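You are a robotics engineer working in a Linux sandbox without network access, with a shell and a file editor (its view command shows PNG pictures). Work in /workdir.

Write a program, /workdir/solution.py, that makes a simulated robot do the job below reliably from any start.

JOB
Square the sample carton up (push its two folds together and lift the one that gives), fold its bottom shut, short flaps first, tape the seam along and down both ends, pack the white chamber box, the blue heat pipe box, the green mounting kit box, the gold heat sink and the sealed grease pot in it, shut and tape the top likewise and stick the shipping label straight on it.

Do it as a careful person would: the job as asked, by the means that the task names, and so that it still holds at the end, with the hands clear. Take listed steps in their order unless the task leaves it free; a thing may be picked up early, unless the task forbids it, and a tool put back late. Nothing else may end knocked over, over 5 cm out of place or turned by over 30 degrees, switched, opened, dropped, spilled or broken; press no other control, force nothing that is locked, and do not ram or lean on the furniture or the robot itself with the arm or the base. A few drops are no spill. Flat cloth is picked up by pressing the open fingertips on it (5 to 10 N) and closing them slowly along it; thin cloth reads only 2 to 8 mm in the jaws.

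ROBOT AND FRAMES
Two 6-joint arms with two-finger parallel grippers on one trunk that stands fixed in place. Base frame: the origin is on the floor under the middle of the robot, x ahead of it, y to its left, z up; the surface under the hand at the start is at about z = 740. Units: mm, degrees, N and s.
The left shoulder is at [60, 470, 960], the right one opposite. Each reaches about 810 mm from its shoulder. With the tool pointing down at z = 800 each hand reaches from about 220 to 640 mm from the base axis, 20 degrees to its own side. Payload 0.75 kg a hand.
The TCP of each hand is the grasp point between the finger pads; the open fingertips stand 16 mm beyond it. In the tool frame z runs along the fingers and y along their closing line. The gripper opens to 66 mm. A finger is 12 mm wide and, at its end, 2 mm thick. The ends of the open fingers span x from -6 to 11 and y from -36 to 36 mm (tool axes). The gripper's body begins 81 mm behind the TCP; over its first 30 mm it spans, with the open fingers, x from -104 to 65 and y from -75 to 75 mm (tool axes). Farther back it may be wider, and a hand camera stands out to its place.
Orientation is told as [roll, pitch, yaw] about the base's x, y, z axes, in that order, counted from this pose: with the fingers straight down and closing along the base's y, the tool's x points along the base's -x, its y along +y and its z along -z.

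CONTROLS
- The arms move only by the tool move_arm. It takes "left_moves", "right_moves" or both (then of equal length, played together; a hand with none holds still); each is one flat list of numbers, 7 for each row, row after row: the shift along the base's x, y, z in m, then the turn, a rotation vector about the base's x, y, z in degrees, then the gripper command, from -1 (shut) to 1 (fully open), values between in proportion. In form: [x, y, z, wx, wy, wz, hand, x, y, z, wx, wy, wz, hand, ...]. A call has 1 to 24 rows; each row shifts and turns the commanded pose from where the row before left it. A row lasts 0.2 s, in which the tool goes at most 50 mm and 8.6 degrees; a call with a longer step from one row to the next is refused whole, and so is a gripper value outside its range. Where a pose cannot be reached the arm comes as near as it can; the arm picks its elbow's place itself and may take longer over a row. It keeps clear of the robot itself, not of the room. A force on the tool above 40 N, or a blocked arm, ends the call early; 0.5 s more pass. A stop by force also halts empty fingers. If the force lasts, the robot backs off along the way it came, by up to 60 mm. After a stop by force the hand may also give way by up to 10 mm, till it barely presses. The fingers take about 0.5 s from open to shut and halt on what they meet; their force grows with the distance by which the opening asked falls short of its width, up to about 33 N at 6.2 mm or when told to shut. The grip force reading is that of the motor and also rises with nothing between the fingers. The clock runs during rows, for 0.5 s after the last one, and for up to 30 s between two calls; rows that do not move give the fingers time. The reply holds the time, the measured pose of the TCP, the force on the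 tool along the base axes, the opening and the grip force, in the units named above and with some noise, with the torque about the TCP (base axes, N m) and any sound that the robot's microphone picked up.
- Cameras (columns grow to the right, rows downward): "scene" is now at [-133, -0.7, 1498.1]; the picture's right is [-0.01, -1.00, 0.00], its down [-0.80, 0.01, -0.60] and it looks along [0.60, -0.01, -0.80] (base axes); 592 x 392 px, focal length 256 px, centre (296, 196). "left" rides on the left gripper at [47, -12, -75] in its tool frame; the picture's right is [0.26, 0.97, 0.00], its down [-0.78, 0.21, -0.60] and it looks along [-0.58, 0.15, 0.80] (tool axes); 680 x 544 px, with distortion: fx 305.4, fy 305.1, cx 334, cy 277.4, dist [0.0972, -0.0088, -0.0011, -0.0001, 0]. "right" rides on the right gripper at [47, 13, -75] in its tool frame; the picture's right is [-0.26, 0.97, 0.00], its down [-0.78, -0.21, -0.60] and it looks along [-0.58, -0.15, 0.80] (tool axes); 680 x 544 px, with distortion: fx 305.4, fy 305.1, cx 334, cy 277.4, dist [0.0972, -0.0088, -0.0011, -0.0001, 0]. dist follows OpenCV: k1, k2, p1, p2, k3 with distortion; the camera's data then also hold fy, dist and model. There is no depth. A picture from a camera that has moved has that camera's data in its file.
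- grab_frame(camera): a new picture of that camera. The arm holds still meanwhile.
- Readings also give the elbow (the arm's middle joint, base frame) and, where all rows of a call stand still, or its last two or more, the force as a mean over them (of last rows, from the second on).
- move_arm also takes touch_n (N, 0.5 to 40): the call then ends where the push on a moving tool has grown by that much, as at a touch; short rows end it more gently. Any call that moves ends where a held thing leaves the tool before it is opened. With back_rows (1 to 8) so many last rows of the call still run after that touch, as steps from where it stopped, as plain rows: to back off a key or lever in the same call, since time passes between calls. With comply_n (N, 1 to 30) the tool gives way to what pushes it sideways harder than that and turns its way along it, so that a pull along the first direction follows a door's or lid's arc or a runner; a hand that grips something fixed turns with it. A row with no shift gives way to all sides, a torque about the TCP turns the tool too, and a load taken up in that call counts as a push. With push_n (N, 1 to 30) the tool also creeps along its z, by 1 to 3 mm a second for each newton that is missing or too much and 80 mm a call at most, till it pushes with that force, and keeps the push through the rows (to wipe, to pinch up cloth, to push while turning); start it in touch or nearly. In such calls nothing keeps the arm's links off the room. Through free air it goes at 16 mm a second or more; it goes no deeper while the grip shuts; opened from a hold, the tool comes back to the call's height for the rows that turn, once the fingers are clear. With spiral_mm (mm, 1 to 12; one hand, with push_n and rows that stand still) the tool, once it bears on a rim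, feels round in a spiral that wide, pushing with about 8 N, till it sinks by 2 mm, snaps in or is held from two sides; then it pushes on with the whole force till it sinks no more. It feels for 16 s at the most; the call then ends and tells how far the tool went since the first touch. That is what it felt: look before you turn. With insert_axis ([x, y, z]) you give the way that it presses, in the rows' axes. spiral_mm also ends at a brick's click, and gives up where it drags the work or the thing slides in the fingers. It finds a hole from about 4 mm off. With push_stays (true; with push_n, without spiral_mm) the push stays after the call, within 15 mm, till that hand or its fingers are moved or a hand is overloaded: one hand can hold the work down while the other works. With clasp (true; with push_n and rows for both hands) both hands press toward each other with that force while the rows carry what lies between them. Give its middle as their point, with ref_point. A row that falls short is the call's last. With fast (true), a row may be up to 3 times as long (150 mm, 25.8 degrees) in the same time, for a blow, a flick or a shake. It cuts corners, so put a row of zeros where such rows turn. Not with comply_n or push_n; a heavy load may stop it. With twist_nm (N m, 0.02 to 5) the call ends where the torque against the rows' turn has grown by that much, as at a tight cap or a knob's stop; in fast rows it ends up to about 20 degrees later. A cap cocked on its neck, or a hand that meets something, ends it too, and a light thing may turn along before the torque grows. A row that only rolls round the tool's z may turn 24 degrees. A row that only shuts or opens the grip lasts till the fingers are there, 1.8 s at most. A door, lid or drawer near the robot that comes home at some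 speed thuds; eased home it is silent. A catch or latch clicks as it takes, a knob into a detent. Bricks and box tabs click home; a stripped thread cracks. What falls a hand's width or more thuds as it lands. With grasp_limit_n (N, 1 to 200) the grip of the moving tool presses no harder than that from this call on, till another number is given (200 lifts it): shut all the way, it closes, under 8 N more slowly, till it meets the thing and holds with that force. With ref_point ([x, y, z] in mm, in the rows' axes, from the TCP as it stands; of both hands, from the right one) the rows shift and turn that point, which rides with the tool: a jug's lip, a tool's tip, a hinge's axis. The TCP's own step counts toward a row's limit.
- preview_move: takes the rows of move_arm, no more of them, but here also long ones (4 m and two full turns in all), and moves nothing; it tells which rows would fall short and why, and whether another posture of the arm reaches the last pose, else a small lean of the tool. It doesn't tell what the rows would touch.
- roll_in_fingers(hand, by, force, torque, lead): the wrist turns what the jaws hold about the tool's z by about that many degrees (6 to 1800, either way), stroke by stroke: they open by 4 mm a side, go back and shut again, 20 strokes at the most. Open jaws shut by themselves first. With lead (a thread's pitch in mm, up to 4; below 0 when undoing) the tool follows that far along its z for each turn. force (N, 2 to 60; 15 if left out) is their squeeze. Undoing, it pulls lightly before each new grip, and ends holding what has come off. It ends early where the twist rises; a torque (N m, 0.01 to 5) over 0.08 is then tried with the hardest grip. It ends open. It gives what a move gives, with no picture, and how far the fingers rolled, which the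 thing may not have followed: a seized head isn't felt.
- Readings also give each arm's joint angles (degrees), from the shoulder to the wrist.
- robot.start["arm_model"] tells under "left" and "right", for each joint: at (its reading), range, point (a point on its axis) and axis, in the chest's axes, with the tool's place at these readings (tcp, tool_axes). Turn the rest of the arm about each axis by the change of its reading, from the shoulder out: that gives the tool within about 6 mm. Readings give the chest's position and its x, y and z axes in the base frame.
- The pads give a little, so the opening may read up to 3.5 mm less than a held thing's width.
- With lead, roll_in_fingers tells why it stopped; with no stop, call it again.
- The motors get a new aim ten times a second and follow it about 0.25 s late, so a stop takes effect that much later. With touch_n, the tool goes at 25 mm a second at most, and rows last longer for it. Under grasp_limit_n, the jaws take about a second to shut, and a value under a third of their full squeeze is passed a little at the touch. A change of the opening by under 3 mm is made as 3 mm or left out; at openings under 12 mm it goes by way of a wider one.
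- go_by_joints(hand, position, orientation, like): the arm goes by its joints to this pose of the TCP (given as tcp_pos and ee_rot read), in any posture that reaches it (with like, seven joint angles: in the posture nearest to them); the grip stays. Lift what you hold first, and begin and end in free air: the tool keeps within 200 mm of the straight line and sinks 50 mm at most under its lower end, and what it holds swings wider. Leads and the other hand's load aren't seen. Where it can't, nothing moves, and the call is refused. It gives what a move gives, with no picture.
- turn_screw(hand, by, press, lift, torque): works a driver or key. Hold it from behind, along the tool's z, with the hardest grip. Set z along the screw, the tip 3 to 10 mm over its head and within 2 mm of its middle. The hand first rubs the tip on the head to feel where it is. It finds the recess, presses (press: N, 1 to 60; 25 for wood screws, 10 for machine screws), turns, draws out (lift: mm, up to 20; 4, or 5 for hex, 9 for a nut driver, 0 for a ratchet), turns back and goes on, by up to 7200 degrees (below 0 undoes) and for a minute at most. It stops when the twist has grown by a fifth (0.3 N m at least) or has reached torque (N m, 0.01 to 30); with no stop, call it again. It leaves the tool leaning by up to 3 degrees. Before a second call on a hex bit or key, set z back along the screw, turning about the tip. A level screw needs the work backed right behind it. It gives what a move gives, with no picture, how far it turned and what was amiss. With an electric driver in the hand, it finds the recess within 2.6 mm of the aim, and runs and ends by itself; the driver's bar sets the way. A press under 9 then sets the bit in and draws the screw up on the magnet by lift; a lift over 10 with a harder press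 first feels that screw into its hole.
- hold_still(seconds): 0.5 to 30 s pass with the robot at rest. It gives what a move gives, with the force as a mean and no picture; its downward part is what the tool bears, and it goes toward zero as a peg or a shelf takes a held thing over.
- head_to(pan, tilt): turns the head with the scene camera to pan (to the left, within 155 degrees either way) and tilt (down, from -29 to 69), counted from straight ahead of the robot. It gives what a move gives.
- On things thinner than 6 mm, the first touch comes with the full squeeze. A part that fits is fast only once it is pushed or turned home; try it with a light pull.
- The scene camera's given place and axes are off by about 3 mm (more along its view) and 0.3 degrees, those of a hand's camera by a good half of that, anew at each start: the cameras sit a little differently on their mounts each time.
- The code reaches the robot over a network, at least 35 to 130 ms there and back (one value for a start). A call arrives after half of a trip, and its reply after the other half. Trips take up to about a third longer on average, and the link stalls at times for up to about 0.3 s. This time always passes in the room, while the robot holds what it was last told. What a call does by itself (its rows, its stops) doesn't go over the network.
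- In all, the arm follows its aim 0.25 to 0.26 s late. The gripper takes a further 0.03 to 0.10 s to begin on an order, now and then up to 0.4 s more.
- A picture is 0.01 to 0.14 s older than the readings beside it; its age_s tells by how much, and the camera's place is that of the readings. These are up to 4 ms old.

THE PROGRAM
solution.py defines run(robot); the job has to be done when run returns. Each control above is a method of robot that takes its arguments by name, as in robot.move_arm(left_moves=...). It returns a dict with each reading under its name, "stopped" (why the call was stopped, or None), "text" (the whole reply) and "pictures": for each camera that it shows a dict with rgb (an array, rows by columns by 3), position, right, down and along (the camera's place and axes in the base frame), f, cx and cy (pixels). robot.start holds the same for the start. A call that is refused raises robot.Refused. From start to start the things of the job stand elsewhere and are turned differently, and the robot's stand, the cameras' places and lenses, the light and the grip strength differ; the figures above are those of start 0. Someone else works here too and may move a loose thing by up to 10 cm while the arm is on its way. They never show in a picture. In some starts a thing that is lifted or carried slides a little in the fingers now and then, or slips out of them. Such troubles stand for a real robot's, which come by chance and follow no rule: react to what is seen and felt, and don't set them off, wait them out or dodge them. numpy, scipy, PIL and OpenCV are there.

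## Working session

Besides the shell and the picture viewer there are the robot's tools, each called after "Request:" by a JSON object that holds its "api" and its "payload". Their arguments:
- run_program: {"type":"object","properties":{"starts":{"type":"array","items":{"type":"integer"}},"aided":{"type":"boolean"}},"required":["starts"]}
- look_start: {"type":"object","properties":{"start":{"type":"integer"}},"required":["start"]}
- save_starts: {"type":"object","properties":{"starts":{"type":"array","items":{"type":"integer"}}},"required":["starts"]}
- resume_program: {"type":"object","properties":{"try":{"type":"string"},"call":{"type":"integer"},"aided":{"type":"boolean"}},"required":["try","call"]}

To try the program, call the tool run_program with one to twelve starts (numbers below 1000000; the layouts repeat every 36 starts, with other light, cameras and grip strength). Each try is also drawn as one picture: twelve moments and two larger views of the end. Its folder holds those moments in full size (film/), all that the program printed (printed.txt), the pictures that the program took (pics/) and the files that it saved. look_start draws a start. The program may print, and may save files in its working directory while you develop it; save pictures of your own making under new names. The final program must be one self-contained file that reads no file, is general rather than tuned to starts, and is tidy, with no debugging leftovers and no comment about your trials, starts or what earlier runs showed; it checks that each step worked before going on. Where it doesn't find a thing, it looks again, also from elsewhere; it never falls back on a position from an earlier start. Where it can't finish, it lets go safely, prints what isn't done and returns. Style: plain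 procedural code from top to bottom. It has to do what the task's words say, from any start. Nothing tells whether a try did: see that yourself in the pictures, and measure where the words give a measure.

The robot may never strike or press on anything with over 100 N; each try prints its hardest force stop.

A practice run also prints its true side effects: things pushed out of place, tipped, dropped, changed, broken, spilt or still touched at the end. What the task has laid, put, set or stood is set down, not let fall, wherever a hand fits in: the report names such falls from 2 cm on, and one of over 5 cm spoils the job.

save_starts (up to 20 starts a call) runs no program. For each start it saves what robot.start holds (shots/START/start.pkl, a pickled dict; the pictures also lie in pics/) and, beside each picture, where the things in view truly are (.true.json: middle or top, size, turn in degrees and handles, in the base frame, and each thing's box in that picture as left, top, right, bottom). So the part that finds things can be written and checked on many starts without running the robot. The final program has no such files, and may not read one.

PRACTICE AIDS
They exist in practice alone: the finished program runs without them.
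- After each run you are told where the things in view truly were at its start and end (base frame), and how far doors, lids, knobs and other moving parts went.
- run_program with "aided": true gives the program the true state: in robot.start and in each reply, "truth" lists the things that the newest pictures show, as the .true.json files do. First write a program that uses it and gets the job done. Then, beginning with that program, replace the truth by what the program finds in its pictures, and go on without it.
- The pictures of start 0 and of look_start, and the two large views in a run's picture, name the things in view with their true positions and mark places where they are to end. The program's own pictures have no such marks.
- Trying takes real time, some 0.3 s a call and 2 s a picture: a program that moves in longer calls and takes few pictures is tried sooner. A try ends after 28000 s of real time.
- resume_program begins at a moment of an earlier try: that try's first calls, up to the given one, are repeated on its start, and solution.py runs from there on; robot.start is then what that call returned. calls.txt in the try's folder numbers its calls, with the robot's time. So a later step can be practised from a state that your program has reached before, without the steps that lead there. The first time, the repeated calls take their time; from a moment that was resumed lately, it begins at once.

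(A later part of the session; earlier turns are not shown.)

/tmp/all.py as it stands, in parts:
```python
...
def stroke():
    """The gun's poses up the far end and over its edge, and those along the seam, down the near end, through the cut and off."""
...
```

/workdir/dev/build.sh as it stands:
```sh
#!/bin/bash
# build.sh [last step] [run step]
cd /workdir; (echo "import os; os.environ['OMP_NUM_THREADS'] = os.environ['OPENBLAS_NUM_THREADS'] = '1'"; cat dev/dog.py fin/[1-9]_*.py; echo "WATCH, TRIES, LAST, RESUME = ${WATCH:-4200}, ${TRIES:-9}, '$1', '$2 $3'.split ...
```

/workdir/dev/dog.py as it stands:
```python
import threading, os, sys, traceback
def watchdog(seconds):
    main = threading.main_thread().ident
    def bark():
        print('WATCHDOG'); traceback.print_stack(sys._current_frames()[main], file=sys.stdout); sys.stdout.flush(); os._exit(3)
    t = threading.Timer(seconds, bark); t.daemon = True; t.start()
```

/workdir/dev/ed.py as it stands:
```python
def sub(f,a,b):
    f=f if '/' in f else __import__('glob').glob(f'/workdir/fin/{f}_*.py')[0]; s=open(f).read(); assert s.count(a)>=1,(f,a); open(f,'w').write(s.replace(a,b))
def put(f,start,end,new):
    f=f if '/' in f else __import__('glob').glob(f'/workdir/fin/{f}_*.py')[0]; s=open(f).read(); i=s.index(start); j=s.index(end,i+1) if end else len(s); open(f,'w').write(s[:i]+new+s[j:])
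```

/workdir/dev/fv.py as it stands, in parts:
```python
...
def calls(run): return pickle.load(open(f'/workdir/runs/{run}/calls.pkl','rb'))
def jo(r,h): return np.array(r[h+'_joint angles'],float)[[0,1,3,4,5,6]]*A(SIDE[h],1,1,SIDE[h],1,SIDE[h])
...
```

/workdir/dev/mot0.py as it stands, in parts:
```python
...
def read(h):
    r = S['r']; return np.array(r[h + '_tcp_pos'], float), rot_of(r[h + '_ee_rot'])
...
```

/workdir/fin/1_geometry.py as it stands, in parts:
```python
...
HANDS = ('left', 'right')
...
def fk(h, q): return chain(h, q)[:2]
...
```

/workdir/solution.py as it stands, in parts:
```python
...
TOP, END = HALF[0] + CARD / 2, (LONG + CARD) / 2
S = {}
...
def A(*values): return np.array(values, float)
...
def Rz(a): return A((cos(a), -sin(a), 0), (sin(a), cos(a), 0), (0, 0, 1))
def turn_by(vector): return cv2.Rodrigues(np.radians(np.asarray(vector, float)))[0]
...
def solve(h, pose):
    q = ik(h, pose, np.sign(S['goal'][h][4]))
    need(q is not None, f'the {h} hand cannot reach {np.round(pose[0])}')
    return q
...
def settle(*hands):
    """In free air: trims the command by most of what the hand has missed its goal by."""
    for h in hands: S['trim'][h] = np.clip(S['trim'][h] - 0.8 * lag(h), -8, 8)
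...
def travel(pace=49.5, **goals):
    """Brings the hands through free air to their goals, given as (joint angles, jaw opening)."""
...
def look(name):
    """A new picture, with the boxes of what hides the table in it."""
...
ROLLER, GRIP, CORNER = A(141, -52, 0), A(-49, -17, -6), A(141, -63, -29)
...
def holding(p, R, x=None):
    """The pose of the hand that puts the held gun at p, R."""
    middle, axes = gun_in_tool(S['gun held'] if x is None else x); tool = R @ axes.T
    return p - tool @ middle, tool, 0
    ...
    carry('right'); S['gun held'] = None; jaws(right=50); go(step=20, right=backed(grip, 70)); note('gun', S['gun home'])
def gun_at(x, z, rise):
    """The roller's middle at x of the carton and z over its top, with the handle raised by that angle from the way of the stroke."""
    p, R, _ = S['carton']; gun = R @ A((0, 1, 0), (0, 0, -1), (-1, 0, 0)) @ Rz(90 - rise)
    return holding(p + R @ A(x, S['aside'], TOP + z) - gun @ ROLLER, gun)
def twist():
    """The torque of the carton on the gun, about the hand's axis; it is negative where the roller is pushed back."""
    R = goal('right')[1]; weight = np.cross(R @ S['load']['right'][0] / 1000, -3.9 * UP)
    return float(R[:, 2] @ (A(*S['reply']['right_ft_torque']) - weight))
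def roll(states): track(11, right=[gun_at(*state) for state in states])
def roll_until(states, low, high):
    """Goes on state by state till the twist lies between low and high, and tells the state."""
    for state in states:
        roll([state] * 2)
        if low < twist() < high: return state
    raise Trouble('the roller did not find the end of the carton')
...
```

```bash
cd /workdir; cat fin/6_goods.py; sed -n '1,/^def survey/p' fin/4_looking.py
```

```text
SLOTS = {'white': (-38, -26, 0, 90), 'gold': (38, -40, 0, 90), 'green': (38, 40, 0, -90), 'pot': (-38, 55, 0, -90), 'blue': (0, -12, 30, 0)}
FLOOR = TABLE + 2 * CARD
def turned(box, by): return box[0], box[1] @ Rz(by), box[2]
def hold_on(box, lean, jaw):
    """The hand that grips a box across its width and leans along its length."""
    middle, R, half = box
    return at_tip(middle + (half[2] - 17 + 0.1 * abs(lean)) * UP - 6 * sin(lean) * R[:, 0], R @ Ry(lean) @ DOWN, jaw)
def pick_way(box, lean, jaw=66):
    grip = hold_on(box, lean, jaw)
    return [shifted(backed(grip, 25), 55 * UP), shifted(backed(grip, 8), 18 * UP), grip]
def put_way(box, lean, carton=None):
    """The poses that set a held box down there, on the table or in the carton."""
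    grip = hold_on(box, lean, 0); above = [60 * UP]
    if carton:
        e = carton[1][:, 0]; inward = -0.5 * e * (e @ (box[0] - carton[0])); over = FLOOR + 2 * HALF[0] + FLAP + 15 - box[0][2] + box[2][2]
        above = [inward + over * UP, inward + 52 * UP, 40 * UP]
    return [shifted(grip, by) for by in above + [15 * UP, 0]]
def ease_of(h, poses, boxes):
    """How freely the hand follows the poses, or None if it cannot."""
    Q = [ik(h, pose, margin=4) for pose in poses]
    knuckles = np.array([p + corners(A(20, jaw / 2 + 24, 0), (0, 0, -30)) @ R.T for p, R, jaw in poses])
    if any(q is None for q in Q) or box_gap(knuckles, ROOM['robot']).min() < 9: return None
    Q = np.array(Q); room = min(Q[:, 2].min() - 24, Q[:, 4].min() - 12)
    if room < 0 or np.abs(np.diff(Q, axis=0)).max() > 50: return None
    return min(room, 15) + 2 * min(clearance(h, Q, boxes, 66, False).min(), 12)
def finger_spots(box): return box[0] + np.outer((-1, 1), box[1][:, 1]) * min(36, box[2][1] + 14)
def neighbours(name): return [box for thing in SIZES if thing != name and thing in S['places'] for box in S['things'][thing]] + ROOM['robot']
def best_move(name, box, targets, boxes, carton=None, hands=HANDS):
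    """The freest way to bring a thing to one of the targets (cost, box): score, hand, grip's turn, lean, target."""
    skews = (0,) if carton or name == 'white' else (0, -10, 10)
    grips = [(turn, 0) for turn in range(0, 360, 20)] if name == 'pot' else [(turn + skew, abs(skew)) for turn in (0, 180) for skew in skews]
    grips = [(turn, cost + 3 * max(0, 12 - box_gap(finger_spots(turned(box, turn)), neighbours(name)).min())) for turn, cost in grips]
    least = min(cost for _, cost in grips); best = (-99,)
    targets = [(cost + spin * (0 if carton is None else max(0, abs(SLOTS[name][1]) - 28) * 0.8), turned(target, 180 * spin)) for cost, target in targets for spin in (0, 1)]
    for h in hands:
        for lean in range(-55, 56, 5):
            picks = [(ease_of(h, pick_way(turned(box, turn), lean), boxes), turn, cost) for turn, cost in grips]
            here, turn = max([(ease - cost + least, turn) for ease, turn, cost in picks if ease is not None], default=(-99, 0))
            for cost, target in targets if here > -60 else ():
                there = ease_of(h, put_way(target, lean, carton), boxes)
                if there is None: continue
                score = min(here, there) + 0.2 * (here + there) - 0.15 * abs(lean) - cost
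                if score > best[0]: best = score, h, turn, lean, target
    return best
def move_into(name, box, carton, hands=HANDS):
    """The best move that packs a thing from there."""
    x, y, z, turn = SLOTS[name]; half = SIZES[name] / 2
    slot = carton[0] * A(1, 1, 0) + carton[1] @ A(x, y, FLOOR + z + half[2]), carton[1] @ Rz(turn), half
    return best_move(name, box, [(0, slot)], obstacles('carton', *SIZES) + shape(carton, (-72, -72), (-12, -12)), carton, hands)
def footprint(box):
    middle, R, half = box
    return middle + A(*[(x, y, 0) for x in np.linspace(-1, 1, 7) for y in (-1, 0, 1)]) * half @ R.T
def free_spots(name, region, keep_out):
    """Boxes for a thing within the region that lie well on the table, outside keep_out, with room for fingers all round."""
    others = neighbours(name); fingers = np.vstack([finger_spots(box) for box in others]); spots = []
    for x, y, _ in level_grid(0, region, 25).reshape(-1, 3):
        for yaw in range(0, 180, 180 if name == 'pot' else 30):
            spot = solid(name, x, y, yaw); foot = footprint(spot)
            if foot[:, 0].min() < S['near edge'] + 15 or foot[:, 1].max() > S['left edge'] - 15 or box_gap(foot, keep_out).min() < 8: continue
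            room = min(box_gap(foot, others).min() - 8, box_gap(finger_spots(spot), others).min() - 4, box_gap(fingers, [spot]).min() - 4)
            if room > 8: spots.append((spot, room))
    return spots
def pick_ease(h, box, boxes, leans=range(-55, 56, 5)): return max(ease_of(h, pick_way(turned(box, turn), lean), boxes) or 0 for turn in (0, 180) for lean in leans)
def draw_nearer(name):
    """Slides a thing that no hand can grip, under a fingertip, towards where the nearer arm works best."""
    middle, _, half = box = S['things'][name][0]; h = min(HANDS, key=lambda h: np.linalg.norm(middle - shoulder(h)))
    inward = unit(A(340, -400 * SIDE[h], middle[2]) - middle); others = obstacles('table', name)
    def way(shift): return [pressing(h, middle + share * shift + (half[2] + z) * UP, z == 0) for share, z in ((0, 60), (0, 12), (0, 0), (1, 0), (1, 12), (1, 60))]
    shifts = [far * Rz(turn) @ inward for far in (40, 60, 80, 100) for turn in range(-70, 71, 10)]
    shifts = [by for by in shifts if box_gap(footprint(box) + np.outer((0.3, 0.65, 1), by)[:, None], others).min() > 15 and (ease_of(h, way(by), others) or 0) > 18]
    need(shifts, f'no hand can move the {name} thing')
    poses = way(max(shifts, key=lambda by: by @ inward))
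    park(other(h)); reach(**{h: poses}); track(15, **{h: dense(poses)}); forget(name)
def move_aside(name, keep_out):
    """The best move to where a thing can wait and be packed from; failing that, to where the left hand can take it over."""
    box = S['things'][name][0]; boxes = obstacles(*SIZES); solids = grown(obstacles('table', *SIZES), 14); move = (-99,)
    for h, region, corner in (('left', (260, 660, 170, 620), A(340, 470, TABLE)), ('right', (290, 640, -380, -100), A(500, -220, TABLE))):
        if move[0] > 15 or best_move(name, box, [(0, box)], boxes, hands=[h])[0] < -20: continue
        spots = [(0.01 * np.linalg.norm(spot[0] - box[0]) + 0.04 * np.linalg.norm(spot[0] - corner) - 0.15 * min(room, 25), spot) for spot, room in free_spots(name, region, solids + keep_out)]
        spots.sort(key=lambda pair: pair[0]); waiting = []
        for cost, spot in spots[:60:3] + spots[60::9]:
            if len(waiting) < 10 and move_into(name, spot, upright(*S['pack at']), [h])[0] > 12: waiting.append((cost - spots[0][0], spot))
        move = max(move, best_move(name, box, waiting, boxes, hands=[h]), key=lambda move: move[0])
    if move[0] < 0:
        spots = [spot for spot, _ in free_spots(name, (290, 560, -300, 260), solids) if np.linalg.norm(spot[0] - box[0]) > 40 and pick_ease('left', spot, boxes, (-25, 0, 25)) > 28]
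        spots = sorted(spots, key=lambda spot: np.linalg.norm(spot[0] - shoulder('right')))[:40:2]
        move = max(move, best_move(name, box, [(8, spot) for spot in spots], boxes), key=lambda move: move[0])
    return move
def set_aside(name, keep_out):
    move = move_aside(name, keep_out)
    if move[0] < -10: return draw_nearer(name)
    move_good(name, *move[1:]); note(name, (*move[4][0][:2], yaw_of(move[4][1])))
def set_down(h, way, jaw):
    """Lowers the held thing along the way till it stands, lets go and comes back up."""
    track(30, **{h: dense(way[:-1]) + way[-2:-1]}); settle(h); track(10, **{h: [shifted(way[-1], 7 * UP)] * 2}); land(15, h)
    carry(h); S['way back'] = None; jaws(**{h: jaw}); track(30, **{h: dense([shifted(pose, 0, jaw) for pose in [goal(h), *way[-2::-1]]])})
def move_good(name, h, turn, lean, target, carton=None):
    """Picks a thing up, after a last look from just above it, and sets it down at the target."""
    size = SIZES[name]; planned = turned(S['things'][name][0], turn); skew = 0 if name == 'pot' else wrap(turn, 180); jaw = min(66, size[1] + 22 + abs(skew))
    park(other(h)); travel(**{h: (ik(h, pick_way(planned, lean)[0]), 66)}); close_look(h, name)
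    box = S['things'][name][0]; change = 0 if name == 'pot' else wrap(yaw_of(box[1]) + turn - yaw_of(planned[1]), 180)
    need(np.linalg.norm(box[0] - planned[0]) < 25 and abs(change) < 20, f'the {name} thing has been moved')
    box = box[0], planned[1] @ Rz(change), box[2]; _, close, grip = pick_way(box, lean, jaw); forget(name)
    settle(h); track(25, **{h: [close] * 2}); settle(h); track(12, **{h: [grip] * 2}); jaws(**{h: 0})
    need(abs(width(h) - size[1] + 0.5) < 4, f'the grip missed the {name} thing')
    middle, along = grip[1].T @ (box[0] - grip[0]), grip[1].T @ box[1][:, 0]; ends = np.linspace(-1, 1, int(size[0] / size[1]) + 2) * (size[0] - 0.6 * size[1]) / 2
    carry(h, middle, 0.1, A(*[(*middle + x * along, size[1] / 2) for x in ends])); S['way back'] = h, put_way(box, lean)
    amiss = target[1][:, 0] * (box[1][:, 0] @ lag(h)); way = [shifted(pose, amiss) for pose in put_way(target, lean, carton)]
    track(25, **{h: [shifted(grip, z * UP, 0) for z in (30, 65)]}); travel(**{h: (ik(h, way[0]), 0)})
    need(width(h) > size[1] - 6, f'the {name} thing slipped out')
    set_down(h, way, min(66, size[1] + 12))
def know(names):
    lost = [name for name in names if name not in S['places']]
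    if lost: seek(lost, [overview()])
def work_space():
    """Boxes round all that the carton and the hands sweep over the table before the packing."""
    x, y, _ = S['flat at']
    return [block((100, -330, 0), (x + 170, 195, 999)), block((x - 160, y, 0), (x + 160, y + 235, 999)), block((x - 75, y, 0), (x + 30, y + 345, 999))]
def clear_table():
    """Sets aside every good that is in the carton's way, and those that will be awkward to reach once it stands."""
    for _ in range(12):
        know(SIZES); keep_out = work_space() + [(p, Rz(yaw_of(R)), A(212, 144, 99)) for p, R, _ in drag_way()[1:]]
        names = [name for name in SIZES if box_gap(footprint(S['things'][name][0]), keep_out).min() < 0]
        names = names or [name for name in SIZES if move_into(name, S['things'][name][0], upright(*S['pack at']))[0] < 0 and move_aside(name, keep_out)[0] > 0]
        if not names: return
        set_aside(max(names, key=lambda name: S['places'][name][1]), keep_out)
    raise Trouble('the table could not be cleared')
def pack():
    """Lays four goods side by side in the carton and the long blue box across them."""
    for name in SLOTS:
        for _ in range(4):
            if name in S['packed']: break
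            know([thing for thing in SLOTS if thing not in S['packed']]); move = move_into(name, S['things'][name][0], S['carton'])
            if move[0] < -5: set_aside(name, []); continue
            move_good(name, *move[1:], S['carton']); S['packed'].append(name)
        need(name in S['packed'], f'the {name} thing could not be brought to the carton')
LOOKOUTS = (('left', (290, 350, 1060), (270, 340)), ('left', (450, 380, 1060), (490, 380)), ('left', (470, 130, 1060), (560, 100)), ('right', (470, -110, 1060), (580, -80)), ('right', (450, -370, 1060), (500, -400)), ('left', (320, 190, 1040), (290, 160)), ('left', (260, 450, 1000), (250, 460)), ('right', (350, -200, 1040), (350, -180)))
def corrected(cam, offset, fix):
    """The camera at its true place, given the joints' offsets and the error of its mount."""
    p, R = cam['told']
    if cam['name'] in HANDS:
        tool, axes = fk(cam['name'], cam['q'] + offset); p, R = tool + axes @ cam['mount'][0], axes @ cam['mount'][1]
    return dict(cam, p=p + R @ fix[:3], R=R @ turn_by(fix[3:]))
def look(name):
    """A new picture, with the boxes of what hides the table in it."""
    cam = camera_of(S['robot'].grab_frame(camera=name)['pictures'][name])
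    cam.update(name=name, told=(cam['p'], cam['R']), blind=grown(ROOM['robot'][:1], 6))
    cam['blind'] += [(cam['p'] + (middle - cam['p']) / 3, R, (half + 4) / 3) for middle, R, half in S['things']['leaflet']]
    for h in HANDS:
        if h == name:
            cam['q'] = read_joints(h); p, R = fk(h, cam['q']); cam['mount'] = R.T @ (cam['p'] - p), R.T @ cam['R']
            finger = [(A(2.5, width(h) / 2 + y, z), A(x, y + 1, half)) for x, y, z, half in ((8, 4, 6, 11), (10, 8, -18, 13), (14, 13, -46, 15), (18, 18, -72, 11))]
            cam['blind'] += placed([(middle * A(1, side, 1), np.eye(3), half) for middle, half in finger for side in (-1, 1)], *fk(h, joints(h)))
        else:
            middles, radii = balls(h, joints(h)); cam['blind'] += [(middle, np.eye(3), np.full(3, 0.9 * radius)) for middle, radius in zip(middles[0], radii)]
    return corrected(cam, S['offset'].get(name), S['fix'][name])
def view_joints(h, eye, target, roll=0):
    """Joint angles that put the hand's camera near eye, with the target in the clear part of its picture, or None."""
    for _ in range(14):
        z = unit(target - eye); q = ik(h, (eye + 75 * z, frame(z, x=A(-1, 0, 0))), margin=0)
        if q is not None:
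            q[5] = roll; R = fk(h, q)[1] @ Ry(20); q = ik(h, (eye - R @ A(47, 0, -75), R), margin=4)
        if q is not None and q[2] > 40 and q[4] > 15 and clearance(h, q, obstacles(), 66)[0] > 25: return q
        eye = eye + 15 * unit(shoulder(h) - eye) * A(1, 1, 0)
    return None
def view(h, eye, target, roll=0):
    """A list with the hand's picture of the target, or an empty one if it cannot get there."""
    q = view_joints(h, A(*eye), A(*target), roll)
    if q is None: return []
    park(other(h)); travel(**{h: (q, 66)}); jaws(wait=1, **{h: 66})
    return [look(h)]
def overview():
    """The scene camera's picture with both hands out of its way."""
    park(*HANDS)
    return look('scene')
def calibrate(scene, flat):
    """Finds the joints' offsets and the errors of the cameras' mounts from many pictures of the flat carton."""
    middle = A(flat[0], flat[1], TABLE); cams = [scene]
    for h in HANDS:
        for x, y, z, roll in ((-20, -130, 340, 10), (-130, -110, 300, 70), (-20, -300, 260, 120), (110, -200, 290, -10), (-40, -220, 340, -80)):
            cams += view(h, np.clip(middle + A(x, y * SIDE[h], z), (270, -900, 0), (560, 900, 2000)), middle, roll * SIDE[h])
    def parts(x): return {'left': x[3:9], 'right': x[9:15]}, {'left': x[15:21], 'right': x[21:27], 'scene': x[27:33]}
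    def world(x):
        offset, fix = parts(x)
        return [corrected(cam, offset.get(cam['name']), fix[cam['name']] + slack) for cam, slack in zip(cams, x[33:].reshape(-1, 6))], shape(lying(*x[:3]))
    spread = A(10, 10, 2, *[0.5, 0.5, 0.5, 1.5, 1.5, 1.5] * 2, *[0.6, 0.6, 1, 0.08, 0.08, 0.08] * 2, 3, 3, 5, 0.3, 0.3, 0.3, *[1, 1, 1, 0.12, 0.12, 0.12] * len(cams))
    x, share = fit_outline(world, np.append(flat, 0 * spread[3:]), spread, [45, 30, 20, 10, 5, 3, 3, 2, 2], gap=10)
    need(share > 0.5, 'the cameras do not agree on the flat carton')
    offset, S['fix'] = parts(x)
    for h in HANDS: S['goal'][h] = S['goal'][h] + offset[h] - S['offset'][h]
    S['offset'] = offset; note_carton(lying(*x[:3]))
def note(name, place):
    S['places'][name] = A(*place); S['things'][name] = [solid(name, *place)]
def forget(name):
    S['places'].pop(name, None); S['things'].pop(name, None)
def note_carton(carton, long=(0, 0), short=(0, 0)):
    S['carton'] = carton; S['things']['carton'] = shape(carton, long, short)
def screens(name):
    """What else stands on the table, made high enough that nothing is sought on top of it."""
    low = [(middle, R, half + A(3, 3, 14)) for thing in S['places'] if thing != name for middle, R, half in S['things'][thing]]
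    return low + grown(S['things']['carton'], 3) + [(S['carton'][0], Rz(yaw_of(S['carton'][1])), A(200, 134, 32))] * int(S['carton'][2] < 10)
def seek(names, cams, least=0):
    """Finds things anywhere on the table, with more and more pictures; the first few lookouts are always used."""
    missing = list(names)
    for name in names: forget(name)
    for n, (h, eye, target) in enumerate(LOOKOUTS):
        cams = cams + view(h, eye, (*target, TABLE))
        for name in list(missing) if n + 1 >= least else ():
            place, score = locate(cams, name, screens(name))
            if score > {'white': 0.85, 'pot': 0.85, 'gun': 0.45}.get(name, 0.6): note(name, place); missing.remove(name)
        if not missing: return
    raise Trouble('not found: ' + ', '.join(missing))
def close_look(h, name):
    """Measures a thing anew with the hand that hovers over it; if it is not there any more it is forgotten."""
    place, score = locate([look(h)], name, screens(name), S['places'][name], 36)
    if score < {'gun': 0.18, 'label': 0.3}.get(name, 0.4): forget(name); raise Trouble(f'the {name} is not where it was')
    note(name, place)
def see_carton(posture, long=0, short=0, near=None):
    """Looks where the carton is now and how far its long flaps are folded, which it tells."""
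    near = A(*S['carton'][0][:2], yaw_of(S['carton'][1])) if near is None else near
    angles = (2, 20, 40, 60, 90, 110) if posture is lying else (90,)
    for pan in (0, 8, -8, 0):
        if pan != S['pan']: S['reply'] = S['robot'].head_to(pan=pan, tilt=52); S['pan'] = pan
        scene = overview(); x, share = max((find_carton(scene, posture, near, angles, fold, short) for fold in np.atleast_1d(long)), key=lambda fit: fit[1])
        if share > 0.55: break
    need(share > 0.55, 'the carton does not look as it should')
    note_carton(posture(*x[:3], max(x[3], 2)), x[4:], (short, short))
    return x[4:]
def survey():
```

```bash
cd /workdir; sed -n '12,30p' runs/034_start1/log.txt | cut -c1-170; cat > dev/t17.py <<'E'
exec(open('/workdir/dev/fv.py').read())
"""t17 RUN name-part first last: true pose changes of one thing"""
C=calls(sys.argv[1]); old=None
for i,(name,kw,r,st,who) in enumerate(C):
    t=next((t for t in r.get('truth',[]) if sys.argv[2] in t['name']),None)
    if not t: continue
    v=np.array([*t['centre'],t['yaw'],t['tilt']])
    if old is None or np.abs(v-old).max()>2: print(i+1,v.astype(int).tolist(),who[:40],[np.round(r[h+'_tcp_pos']).astype(int).tolist() for h in HANDS if h+'_tcp_pos' in r]); old=v
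E
python3 dev/t17.py 034_start1 "blue heat" | cut -c1-170; grep -h JUMPED runs/0{30,31,32,33,34}_start*/log.txt | cut -c1-130
```

```text
60 see white 1 [238 274 117] 0.97 err [-3 -5 0]
70 land 9 [0.72] [10]
72 put white left 15 [335 470 754] err [-5 2 0] 1 0
74 see blue 1 [401 225 94] 0.65 err [-3 -5 -1]
84 land 9 [1.56] [14]
86 put blue left 0 [360 370 753] err [-4 3 0] 1 0
88 see pot 1 [478 206 149] 0.85 err [-3 -1 1]
98 land 9 [1.04] [10]
100 put pot left 0 [435 470 757] err [-1 3 0] 21 0
100 JUMPED blue heat pipe box [356 373 753] [417 314 753] travel<move_good<set_aside
102 see gold 1 [327 179 93] 0.71 err [-4 -4 0]
114 land 15 [0.35] [23]
116 put gold left 0 [435 270 755] err [-1 3 0] 1 0
119 see green 1 [531 -60 165] 0.9 err [-3 -3 0]
128 land 6 [1.87] [5]
130 put green right 20 [565 -205 755] err [6 2 0] 0 0
130 == square_up 215 cpu 26
133 carton [284 -80 -90 2] [0 0] 0.99 err [-3 -1 0] -0 [0 0 0 -0]
140 touch [-1 0.5]
1 [404, 230, 753, -85, 0] begin<_run_code<_run_module_as_main [[369, 196, 1022], [348, -63, 981]]
77 [401, 230, 753, -85, 0] jaws<move_good<set_aside [[401, 224, 766], [322, -366, 1065]]
78 [402, 228, 818, -86, 1] move_good<set_aside<clear_table [[403, 223, 831], [322, -366, 1066]]
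79 [357, 373, 811, 1, 0] travel<move_good<set_aside [[361, 372, 823], [322, -366, 1066]]
80 [357, 373, 765, 1, 0] set_down<move_good<set_aside [[361, 372, 778], [322, -366, 1066]]
81 [356, 374, 759, 1, 0] set_down<move_good<set_aside [[359, 373, 772], [322, -366, 1066]]
82 [356, 374, 756, 1, 0] land<set_down<move_good [[359, 372, 768], [322, -366, 1066]]
83 [356, 374, 753, 1, 0] land<set_down<move_good [[360, 372, 766], [322, -366, 1066]]
101 [417, 314, 753, 1, 0] travel<move_good<set_aside [[331, 179, 848], [321, -366, 1067]]
109 [418, 308, 758, 1, 19] set_down<move_good<set_aside [[441, 262, 788], [321, -366, 1067]]
110 [415, 322, 757, 4, 90] land<set_down<move_good [[437, 271, 767], [321, -366, 1067]]
115 [415, 333, 757, 6, 90] jaws<set_down<move_good [[437, 271, 756], [321, -366, 1067]]
60 JUMPED white chamber box [241 279 754] [309 323 754] move_good<set_aside<clear_table
283 JUMPED sealed grease pot [341 77 781] [350 71 763] jaws<set_down<move_good
160 JUMPED white chamber box [289 298 754] [288 389 754] square_up<_run_code<_run_module_as_main
160 JUMPED blue heat pipe box [437 298 753] [436 355 753] square_up<_run_code<_run_module_as_main
160 JUMPED gold heat sink [363 373 755] [364 396 755] square_up<_run_code<_run_module_as_main
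271 JUMPED sealed grease pot [322 79 779] [323 77 764] jaws<set_down<move_good
71 JUMPED white chamber box [278 203 754] [358 192 754] travel<move_good<set_aside
264 JUMPED sealed grease pot [341 79 776] [346 78 763] jaws<set_down<move_good
78 JUMPED blue heat pipe box [557 95 753] [546 168 753] move_good<set_aside<clear_table
58 JUMPED gold heat sink [280 299 755] [236 237 755] move_good<set_aside<clear_table
59 JUMPED gold heat sink [236 237 755] [226 223 755] move_good<set_aside<clear_table
313 JUMPED blue heat pipe box [262 349 753] [231 278 753] move_good<pack<_run_code
100 JUMPED blue heat pipe box [356 373 753] [417 314 753] travel<move_good<set_aside
```

```bash
cd /workdir; cat > dev/t18.py <<'E'
exec(open('/workdir/dev/fv.py').read())
"""grip force and hold of the gun vs. twist at the end of the top"""
for pat in sys.argv[1:]:
  for run in sorted(glob.glob(f'/workdir/runs/{pat}'),key=lambda s:int(s.split('t')[-1])):
    C=calls(run.split('/')[-1]); out=[]
    for i,(name,kw,r,st,who) in enumerate(C):
        if name=='move_arm' and who.startswith('roll<along') and len(kw['right_moves'])>20 and not C[i+1][4].startswith('roll<along'):
            tw=fk('right',jo(r,'right'))[1][:,2]@r['right_ft_torque']; out.append(f"| ff{r['right_finger_force']:.0f} w{r['right_width']} T{tw:.2f} {np.round(st['gun held'],0).astype(int).tolist()}")
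    if out: print(run[-11:].strip('/'),*out)
E
python3 dev/t18.py '034_start*' '033_start*' '030_start*' | cut -c1-200; sed -n '/^def gun_in_tool/,/^def /p;/^def find_held_gun/,/^def /p' fin/2_vision.py fin/1_geometry.py
```

```text
034_start0 | ff33 w21.9 T-0.76 [-55, -10, -8, -1]
034_start1 | ff34 w22.3 T-0.77 [-53, -6, 0, -1]
034_start9 | ff33 w21.0 T-0.64 [-56, -10, -9, -3] | ff34 w21.8 T-0.80 [-58, -9, -9, -1]
034_start13 | ff23 w23.0 T-0.39 [-56, -3, -8, -1] | ff23 w22.9 T-0.52 [-54, -4, -9, -1]
034_start22 | ff33 w22.7 T-0.83 [-54, -6, 0, 0] | ff33 w22.4 T-0.75 [-53, -6, 1, 0]
034_start26 | ff33 w21.9 T-0.73 [-55, -4, -11, -1] | ff33 w21.6 T-0.66 [-54, -4, -10, -1]
033_start1 | ff32 w22.3 T-0.81 [-47, -5, -7, -1] | ff33 w22.3 T-0.74 [-48, -5, -6, 0]
033_start2 | ff33 w23.1 T-0.90 [-47, -4, -6, 1]
033_start5 | ff34 w22.4 T-0.84 [-52, -7, -8, -1] | ff33 w21.8 T-0.81 [-52, -7, -7, 0] | ff33 w22.6 T-0.82 [-52, -7, -6, 0]
033_start6 | ff31 w21.7 T-0.65 [-56, -11, -8, -2] | ff31 w22.0 T-0.70 [-55, -13, -4, -2]
033_start8 | ff26 w22.0 T-0.56 [-54, -9, -8, -1]
033_start9 | ff33 w22.3 T-0.79 [-53, -7, -9, -1]
033_start22 | ff33 w22.7 T-0.83 [-51, -6, 0, 0]
033_start24 | ff31 w22.0 T-0.76 [-50, -5, -10, 0] | ff30 w22.0 T-0.65 [-49, -5, -11, 0] | ff33 w22.0 T-0.77 [-50, -5, -12, 0]
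030_start0 | ff33 w21.9 T-0.74 [-55, -10, -8, -1] | ff33 w21.9 T-0.77 [-54, -9, -8, -1]
030_start3 | ff33 w21.7 T-0.60 [-55, -8, -8, -2]
030_start4 | ff29 w22.2 T-0.73 [-55, -9, -8, -2] | ff30 w22.0 T-0.69 [-55, -9, -8, -2]
030_start5 | ff34 w22.3 T-0.82 [-54, -7, -8, -1] | ff33 w22.4 T-0.75 [-56, -7, -7, 0]
030_start6 | ff31 w22.0 T-0.63 [-56, -11, -9, -2]
030_start8 | ff26 w22.8 T-0.56 [-52, -7, -7, -1] | ff26 w22.8 T-0.61 [-51, -7, -7, 0]
030_start15 | ff33 w22.4 T-0.85 [-50, -8, -6, 1] | ff33 w22.1 T-0.83 [-52, -8, -6, 0]
030_start22 | ff32 w22.4 T-0.82 [-51, -7, -5, 0] | ff33 w22.7 T-0.81 [-52, -5, 0, 0] | ff32 w22.4 T-0.75 [-52, -8, -6, -1]
def gun_in_tool(x):
    """The gun's middle and axes in the tool's frame, from the gripped point's x and z and the gun's pitch and twist."""
    R = Rx(180) @ Ry(x[2]) @ Rz(x[3])
    return -R @ A(x[0], -17, x[1]), R
def find_held_gun(cam, guess):
def find_held_gun(cam, guess):
    """Fits gun_in_tool so that handle and roll fill their red and orange in the hand's picture. Also tells the mean miss."""
    r, g, b = cv2.GaussianBlur(cam['rgb'], (0, 0), 1.5).transpose(2, 0, 1); rows, columns = np.indices(r.shape)
    tail = (rows > 350) & (columns > 290) & (columns < 450); head = (rows < 340) & (columns < 400)
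    def patch(mask):
        if not mask.any(): return mask
        _, labels, stats, _ = cv2.connectedComponentsWithStats(cv2.morphologyEx((mask & (r > 0.55 * np.median(r[mask]))).astype(np.uint8), cv2.MORPH_OPEN, np.ones((9, 9))))
        return labels == 1 + np.append(stats[1:, cv2.CC_STAT_AREA], 0).argmax()
    def border(mask, beside): return mask & (cv2.dilate(beside.astype(np.uint8), np.ones((7, 7))) > 0) & (rows % 3 == 0) & (columns % 3 == 0)
    red, orange = patch(tail & (r > 2.2 * np.maximum(g, b) + 12)), patch(head & (r > 3 * b + 15) & (g > 0.42 * r))
    groups = (border(red, ~red), border(orange, ~orange), border(~red & (rows > 400), red) | border(~orange & (rows > 170), orange))
    if min(mask.sum() for mask in groups) < 10: return A(*guess), 99.0
    eye, axes = cam['mount']; depths = np.geomspace(25, 260, 110)[:, None, None]
    samples = [eye + depths * rays(dict(cam, R=axes), np.argwhere(mask)[:, ::-1]) for mask in groups]
    def gaps(points, x):
        middle, R = gun_in_tool(x); p = (points - middle) @ R
        handle = box_gap(p, [(A(-89.5, -17, 0), np.eye(3), A(60.5, 6.5, 12))]) - 4
        roll = np.maximum(np.hypot(p[..., 0] - 33, p[..., 1] - 8) - 54, np.abs(p[..., 2] - 1) - 24)
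        return handle.min(0), roll.min(0)
    def miss(x):
        wrong = np.concatenate([gaps(samples[0], x)[0], gaps(samples[1], x)[1], -np.minimum(*gaps(samples[2], x))])
        return np.concatenate([np.maximum(wrong + 0.3, 0), (x - guess) / A(6, 0.7, 6, 1)])
    fit = least_squares(miss, guess, loss='soft_l1', f_scale=0.5, max_nfev=30)
    return fit.x, float(np.minimum(fit.fun[:-4], 5).mean())
import re
import cv2
import numpy as np
from scipy.ndimage import map_coordinates
from scipy.optimize import least_squares
from scipy.spatial.transform import Rotation
HANDS = ('left', 'right')
SIDE = {'left': -1.0, 'right': 1.0}
DOWN = np.diag([-1.0, 1.0, -1.0])
UP = np.array([0.0, 0.0, 1.0])
LIMITS = np.array([[-175, 175], [-104, 70], [2, 178], [-175, 175], [-105, 126], [-175, 175]], float)
TABLE = 740.0
LONG, WIDE, CARD, FLAP = 240.0, 170.0, 3.9, 86.3
HALF = (50.7, 46.8, 50.7, 46.8)
TOP, END = HALF[0] + CARD / 2, (LONG + CARD) / 2
S = {}
class Trouble(Exception):
    """A step did not work."""
def need(condition, complaint):
```

```bash
cd /workdir
python3 - <<'E'
exec(open('dev/ed.py').read())
put('7','def gun_at(','def twist','''def gun_at(x, z, rise, wind=0):
    """The roller's middle at x of the carton and z over its top, with the handle raised by that angle from the way of the stroke."""
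    p, R, _ = S['carton']; gun = R @ A((0, 1, 0), (0, 0, -1), (-1, 0, 0)) @ Rz(90 - rise)
    place, tool, jaw = holding(p + R @ A(x, S['aside'], TOP + z) - gun @ ROLLER, gun)
    return place, turn_by(wind * R[:, 1]) @ tool, jaw
''')
E
cat > dev/x1.py <<'E'
def up_far_end():
    rise = 136
    travel(right=(solve('right', gun_at(END + 40, -20, rise - 6)), 0)); roll([(END + 36, z, rise) for z in (-67, -62, -62, -62)]); settle('right')
    x, low, _ = roll_until([(END + 22 - by, -66 + 0.55 * by, rise) for by in range(0, 56, 3)], -9, -0.3)
    for k, wind in enumerate(range(4, 37, 4)):
        roll([(x, low + 7 * k, rise, wind)] * 2); roll([(x, low + 7 * k + 7, rise, wind)] * 2)
    for z in range(4, 40, 5): roll([(x, low + 63 + z, rise, 36)] * 2)
    look('right'); look('scene')
    for wind in (30, 20, 10, 0): roll([(x, low + 110, rise, wind)] * 2)
    raise SystemExit
E
cat > dev/xb.sh <<'E'
#!/bin/bash
# xb.sh extra.py last run step
cd /workdir; dev/build.sh $2 $3 $4; cat $1 >> solution.py; python3 -m py_compile solution.py
E
chmod +x dev/xb.sh; sed -i 's/raise SystemExit/raise RuntimeError("end")/' dev/x1.py; TRIES=1 dev/xb.sh dev/x1.py tape_bottom 034_start13 tape_bottom
```

```text
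(no output)
```

Request:
{"api": "resume_program", "payload": {"try": "034_start13", "call": 137, "aided": true}}

```text
start 13: the program ran to its end; ended at 345 s after 54 calls; force stops 0; side effects: sample carton back bottom is still touched; sample carton front bottom is still touched; sample gun is still touched; picture: runs/035_start13/film.png
truly, at the start (base frame, mm): white chamber box middle [225.0, 400.0, 754.0], turned 96.0 degrees; sample carton inside top [287.0, 63.0, 828.0], turned -89.0 degrees; blue heat pipe box middle [465.0, 500.0, 753.0], turned -79.0 degrees; green mounting kit box middle [555.0, 153.0, 755.0], turned 170.0 degrees; gold heat sink middle [601.0, 249.0, 755.0], turned -105.0 degrees; sealed grease pot middle [406.0, 262.0, 757.0], turned -85.0 degrees; shipping label middle [602.0, -248.0, 815.0], turned -111.0 degrees; sample carton back wall middle [335.0, -106.0, 752.0], turned to 178.0 degrees (shut 90.0, open 0.0); sample carton back top flap middle [429.0, -104.0, 752.0], turned to 0.0 degrees (shut 90.0, open 0.0); sample carton back bottom flap middle [242.0, -108.0, 752.0], turned to 0.0 degrees (shut 90.0, open 0.0); sample carton left wall middle [331.0, 99.0, 749.0], turned to 2.0 degrees (shut 90.0, open 0.0); sample carton front top flap middle [426.0, 66.0, 742.0], turned to 0.0 degrees (shut 90.0, open 0.0); sample carton left top flap middle [421.0, 101.0, 749.0], turned to 0.0 degrees (shut 90.0, open 0.0); sample carton front bottom flap middle [238.0, 62.0, 742.0], turned to 0.0 degrees (shut 90.0, open 0.0); sample carton left bottom flap middle [241.0, 97.0, 749.0], turned to 0.0 degrees (shut 90.0, open 0.0); red tape gun middle [369.0, -331.0, 769.0], turned 10.0 degrees
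truly, at the end (base frame, mm): sample carton middle [304.0, -130.0, 876.0], turned -24.0 degrees; white chamber box middle [225.0, 400.0, 754.0], turned 96.0 degrees; blue heat pipe box middle [465.0, 500.0, 753.0], turned -79.0 degrees; green mounting kit box middle [555.0, 153.0, 755.0], turned 170.0 degrees; gold heat sink middle [601.0, 249.0, 755.0], turned -105.0 degrees; sealed grease pot middle [330.0, 469.0, 757.0], turned -161.0 degrees; shipping label middle [602.0, -248.0, 815.0], turned -111.0 degrees; sample carton left bottom flap middle [268.0, -19.0, 923.0], turned to 90.0 degrees (shut 90.0, open 0.0); sample carton left wall middle [228.0, -1.0, 876.0], turned to 89.9 degrees (shut 90.0, open 0.0); red tape gun middle [583.0, -160.0, 1033.0], turned 153.0 degrees; sample carton front bottom flap middle [321.0, -91.0, 927.0], turned to 89.9 degrees (shut 90.0, open 0.0); sample carton back bottom flap middle [357.0, -11.0, 927.0], turned to 90.3 degrees (shut 90.0, open 0.0); sample carton left top flap middle [228.0, -1.0, 786.0], turned to 0.0 degrees (shut 90.0, open 0.0); sample carton front top flap middle [304.0, -129.0, 783.0], turned to 1.5 degrees (shut 90.0, open 0.0); label feeder middle [626.0, -257.0, 777.0], turned -111.0 degrees; carton leaflet middle [771.0, 69.0, 873.0], turned -89.0 degrees
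truly, parts that move: sample carton back wall turns from 90 (shut) to 0 (open) degrees: 178 at the start, 45 to 178 on the way, 89.8 at the end; sample carton back top flap turns from 90 (shut) to 0 (open) degrees: 0 at the start, -1.1 to 0.6 on the way, -0.4 at the end; sample carton back bottom flap turns from 90 (shut) to 0 (open) degrees: 0 at the start, 0 to 90.3 on the way, 90.3 at the end; sample carton left wall turns from 90 (shut) to 0 (open) degrees: 2 at the start, 2 to 135 on the way, 89.9 at the end; sample carton front top flap turns from 90 (shut) to 0 (open) degrees: 0 at the start, -0.6 to 2.5 on the way, 1.5 at the end; sample carton left top flap turns from 90 (shut) to 0 (open) degrees: 0 at the start, 0 to 0 on the way, 0 at the end; sample carton front bottom flap turns from 90 (shut) to 0 (open) degrees: 0 at the start, 0 to 90.3 on the way, 89.9 at the end; sample carton left bottom flap turns from 90 (shut) to 0 (open) degrees: 0 at the start, 0 to 147.5 on the way, 90 at the end
```

```bash
cd /workdir; R=$(ls runs | tail -1); echo $R; python3 dev/gl.py $R 151 220 137 | cut -c1-140
```

```text
035_start13
151 cmd [158 -5 -62] 136 bel [158 -11 -71] 135 true [157 -2 -74] 135 piv 1 y-1 t95 c[-2 -2] T -0.22 22.0 
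152 cmd [144 -5 -66] 136 bel [144 -6 -71] 136 true [143 5 -71] 136 piv 2 y-1 t95 c[-2 -2] T -0.18 22.0 
153 cmd [141 -5 -64] 136 bel [142 -5 -69] 136 true [139 5 -68] 136 piv 2 y-1 t95 c[-2 -2] T -0.17 22.0 
154 cmd [138 -5 -63] 136 bel [138 -5 -67] 136 true [137 6 -70] 135 piv 2 y-1 t95 c[-2 -2] T -0.17 22.0 
155 cmd [135 -5 -61] 136 bel [135 -6 -66] 135 true [135 4 -68] 135 piv 2 y-1 t95 c[-2 -2] T -0.26 22.0 
156 cmd [132 -5 -59] 136 bel [135 -6 -66] 135 true [134 5 -67] 135 piv 2 y-1 t95 c[-2 -2] T -0.29 21.8 
157 cmd [129 -5 -58] 136 bel [133 -7 -64] 135 true [134 6 -68] 133 piv 3 y-3 t95 c[-2 -2] T -0.37 21.8 
158 cmd [126 -5 -56] 136 bel [132 -7 -62] 135 true [135 7 -69] 133 piv 3 y-4 t95 c[-2 -2] T -0.40 21.8 
159 cmd [123 -5 -54] 136 bel [129 -7 -60] 135 true [134 15 -71] 131 piv 6 y-7 t96 c[-2 -2] T -0.42 22.0 
160 cmd [116 -5 -43] 140 bel [125 -7 -49] 138 true [133 16 -67] 132 piv 6 y-8 t96 c[-2 -2] T -0.53 22.1 
161 cmd [116 -5 -36] 140 bel [123 -8 -41] 138 true [133 15 -61] 132 piv 6 y-8 t97 c[-2 -2] T -0.27 22.1 
162 cmd [109 -5 -23] 144 bel [121 -8 -31] 142 true [133 17 -58] 133 piv 7 y-9 t98 c[-2 -2] T -0.58 22.7 
163 cmd [109 -5 -16] 144 bel [122 -8 -24] 142 true [135 16 -52] 133 piv 6 y-9 t97 c[-2 -2] T -0.53 22.7 
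164 cmd [104 -5 -4] 148 bel [120 -7 -15] 145 true [133 18 -46] 135 piv 8 y-9 t98 c[-2 -2] T -0.95 23.0  rip
165 cmd [104 -5 3] 148 bel [119 -8 -8] 145 true [134 14 -42] 134 piv 6 y-9 t98 c[-2 -2] T -0.76 23.2 
166 cmd [99 -5 16] 152 bel [116 -7 5] 148 true [133 17 -37] 135 piv 7 y-9 t99 c[-2 -2] T -0.99 24.1  rip
167 cmd [99 -5 23] 152 bel [115 -8 11] 149 true [133 17 -32] 135 piv 8 y-9 t99 c[-2 -2] T -0.82 24.7 
168 cmd [95 -5 37] 156 bel [113 -7 23] 152 true [133 16 -31] 136 piv 7 y-9 t99 c[-2 -2] T -1.09 25.9 
169 cmd [95 -5 44] 156 bel [112 -8 28] 152 true [132 15 -25] 136 piv 7 y-9 t99 c[-2 -2] T -0.99 25.9 
170 cmd [92 -5 57] 160 bel [112 -7 43] 156 true [134 15 -19] 137 piv 7 y-8 t100 c[-2 -2] T -1.20 26.6 
171 cmd [92 -5 64] 160 bel [113 -9 47] 156 true [134 12 -15] 137 piv 7 y-7 t100 c[-2 -2] T -1.15 26.8  rip
172 cmd [90 -5 78] 164 bel [113 -8 58] 159 true [134 12 -8] 139 piv 7 y-8 t100 c[-3 -4] T -1.47 27.4 
173 cmd [90 -5 85] 164 bel [112 -8 69] 159 true [133 13 1] 139 piv 7 y-7 t100 c[-3 -4] T -1.16 27.5 
174 cmd [89 -5 99] 168 bel [93 -5 94] 167 true [91 10 55] 157 piv 4 y-2 t98 c[-3 -3] T -0.37 23.2  rip
175 cmd [89 -5 106] 168 bel [92 -6 101] 167 true [92 8 63] 157 piv 3 y-2 t97 c[-3 -3] T -0.23 23.2 
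176 cmd [89 -5 119] 172 bel [92 -5 115] 171 true [89 11 77] 160 piv 4 y-3 t98 c[-3 -3] T -0.37 23.2 
177 cmd [89 -5 126] 172 bel [91 -6 122] 171 true [88 10 83] 160 piv 4 y-3 t98 c[-3 -3] T -0.31 23.2 
178 cmd [89 -5 130] 172 bel [91 -6 125] 171 true [88 10 86] 160 piv 4 y-3 t98 c[-3 -3] T -0.33 23.2 
179 cmd [89 -5 135] 172 bel [92 -5 131] 171 true [89 10 92] 160 piv 4 y-3 t98 c[-3 -3] T -0.30 23.2  snap
180 cmd [89 -5 140] 172 bel [91 -6 136] 171 true [88 10 97] 160 piv 4 y-3 t98 c[-3 -3] T -0.27 23.2 
181 cmd [89 -5 145] 172 bel [91 -5 141] 171 true [88 10 102] 160 piv 4 y-3 t98 c[-3 -3] T -0.26 23.2 
182 cmd [89 -5 150] 172 bel [91 -5 146] 171 true [88 10 107] 160 piv 4 y-3 t98 c[-3 -3] T -0.26 23.2 
183 cmd [89 -5 155] 172 bel [92 -5 151] 171 true [89 10 112] 160 piv 4 y-3 t98 c[-3 -3] T -0.30 23.2 
184 cmd [89 -5 160] 172 bel [92 -4 155] 171 true [89 10 116] 160 piv 4 y-3 t98 c[-3 -3] T -0.26 23.2 
185 cmd [89 -5 165] 172 bel [93 -4 160] 171 true [90 10 121] 160 piv 4 y-3 t98 c[-3 -3] T -0.28 23.2 
188 cmd [90 -5 153] 166 bel [93 -3 149] 165 true [93 12 109] 155 piv 3 y-2 t97 c[-3 -3] T -0.19 23.2 
189 cmd [95 -5 119] 156 bel [98 -3 113] 155 true [105 12 74] 145 piv 3 y-3 t97 c[-3 -3] T -0.12 23.2 
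190 cmd [106 -5 86] 146 bel [109 -4 80] 146 true [119 9 49] 137 piv 3 y-3 t96 c[-3 -3] T -0.15 22.3 
191 cmd [123 -5 56] 136 bel [126 -6 51] 136 true [139 7 24] 128 piv 2 y-3 t95 c[-3 -3] T -0.04 22.1 
```

```bash
cd /workdir; python3 dev/gl.py 034_start13 169 197 | cut -c1-125 | awk 'NR>3'; echo; grep -E "laid" runs/034_start26/log.txt;  python3 dev/gl.py 034_start26 368 392 | cut -c1-125
```

```text
172 cmd [-131 -5 -17] 38 bel [-127 -4 -8] 36 true [-114 10 11] 29 piv 3 y3 t91 c[-2 -5] T -0.50 23.0 
173 cmd [-135 -5 -17] 38 bel [-131 -4 -8] 37 true [-119 10 11] 29 piv 3 y3 t91 c[-2 -5] T -0.40 23.0 
174 cmd [-139 -5 -17] 38 bel [-142 -7 -18] 39 true [-149 -2 -19] 40 piv 0 y0 t89 c[-2 -5] T 0.19 22.0 
175 cmd [-139 7 -14] 15 bel [-139 7 -19] 16 true [-146 14 -22] 17 piv 1 y0 t88 c[-2 -5] T 0.31 22.0 
176 cmd [-133 7 -10] 15 bel [-130 5 -13] 16 true [-137 10 -15] 16 piv -0 y0 t88 c[-2 -5] T 0.35 22.0 
177 cmd [-129 7 -8] 15 bel [-130 6 -12] 16 true [-136 12 -14] 17 piv 1 y0 t88 c[-2 -5] T 0.49 22.0 
178 cmd [-125 7 -6] 15 bel [-129 6 -11] 16 true [-138 8 -16] 18 piv -0 y-1 t89 c[-1 -5] T 0.57 22.0 
179 cmd [-121 7 -3] 15 bel [-128 6 -8] 17 true [-138 6 -14] 19 piv -0 y-1 t89 c[-1 -5] T 0.59 22.1 
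180 cmd [-117 7 -1] 15 bel [-126 6 -6] 17 true [-139 5 -18] 21 piv -0 y-1 t90 c[-1 -5] T 0.64 22.5  rip
181 cmd [-113 7 2] 15 bel [-122 7 -2] 17 true [-138 3 -19] 22 piv -1 y-1 t90 c[-1 -5] T 0.69 23.0 
182 cmd [-110 7 -40] 15 bel [-117 8 -47] 17 true [-138 5 -71] 25 piv -1 y-1 t90 c[-1 -5] T 0.67 23.6  rip
183 cmd [-109 7 -42] 21 bel [-115 7 -46] 23 true [-140 5 -69] 31 piv -1 y-1 t90 c[-1 -5] T 0.58 23.8 
184 cmd [-108 7 -43] 27 bel [-113 6 -48] 28 true [-139 5 -68] 37 piv -1 y-2 t90 c[-1 -5] T 0.55 23.8 
185 cmd [-107 7 -44] 33 bel [-111 5 -47] 34 true [-139 3 -66] 43 piv -2 y-2 t89 c[-1 -5] T 0.55 23.8 
186 cmd [-106 7 -45] 39 bel [-110 4 -49] 40 true [-141 4 -65] 49 piv -1 y-3 t89 c[-1 -5] T 0.50 23.8 
187 cmd [-105 7 -46] 45 bel [-111 7 -47] 46 true [-141 5 -60] 55 piv -1 y-2 t90 c[-1 -5] T 0.45 23.8 
188 cmd [-104 7 -48] 51 bel [-114 7 -46] 52 true [-147 7 -56] 61 piv -0 y0 t90 c[-1 -5] T 0.48 23.8 
189 cmd [-103 7 -49] 57 bel [-116 8 -45] 59 true [-149 8 -51] 67 piv 0 y0 t90 c[-1 -5] T 0.61 23.8 
190 cmd [-162 7 30] 50 bel [-163 6 28] 51 true [-195 8 18] 59 piv -1 y-2 t90 c[-1 -5] T 0.18 23.8 

198 laid rrrrrrrrrrs 22
386 laid srsrrrrrrrrrs 22
368 cmd [103 -5 20] 126 bel [110 -7 21] 125 true [127 11 8] 119 piv 4 y-8 t95 c[2 -2] T -0.29 22.5 
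369 cmd [103 -5 24] 126 bel [104 -4 27] 126 true [109 13 23] 124 piv 4 y-6 t95 c[2 -2] T -0.06 21.9 
370 cmd [85 -5 -6] 92 bel [85 -2 9] 92 true [81 -5 13] 94 piv 0 y5 t90 c[2 -2] T 0.17 21.6  rip
374 cmd [-122 -5 -17] 38 bel [-29 0 6] 61 true [-30 -5 11] 61 piv 0 y0 t90 c[2 -2] T -0.40 21.6  rip, rip, rip
375 cmd [-122 -5 -17] 38 bel [-114 0 1] 36 true [-114 -7 11] 34 piv -1 y-1 t90 c[2 -2] T -0.66 21.6  rip, rip
376 cmd [-127 -5 -17] 38 bel [-119 0 0] 36 true [-119 -7 11] 34 piv -1 y-1 t89 c[2 -2] T -0.66 21.6 
377 cmd [-131 -5 -17] 38 bel [-135 -3 -12] 39 true [-138 -8 -5] 38 piv -1 y-1 t88 c[2 -2] T 0.25 21.9 
378 cmd [-131 7 -14] 18 bel [-131 6 -15] 19 true [-137 0 -10] 19 piv -2 y-2 t89 c[2 -2] T 0.42 21.6 
379 cmd [-125 7 -10] 17 bel [-131 6 -12] 18 true [-138 0 -11] 19 piv -1 y-1 t88 c[2 -2] T 0.65 21.6 
380 cmd [-115 7 -52] 32 bel [-124 7 -51] 34 true [-140 -13 -54] 37 piv -4 y-6 t89 c[3 -2] T 0.65 22.1  rip, rip
381 cmd [-114 7 -54] 38 bel [-123 6 -53] 40 true [-139 -13 -56] 43 piv -5 y-7 t88 c[3 -2] T 0.73 22.3 
382 cmd [-113 7 -55] 44 bel [-124 5 -55] 46 true [-142 -13 -57] 50 piv -5 y-8 t87 c[4 -3] T 0.61 22.3  snap
383 cmd [-167 7 30] 50 bel [-169 7 31] 51 true [-177 8 33] 52 piv 0 y0 t89 c[4 -3] T 0.25 21.6 
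```

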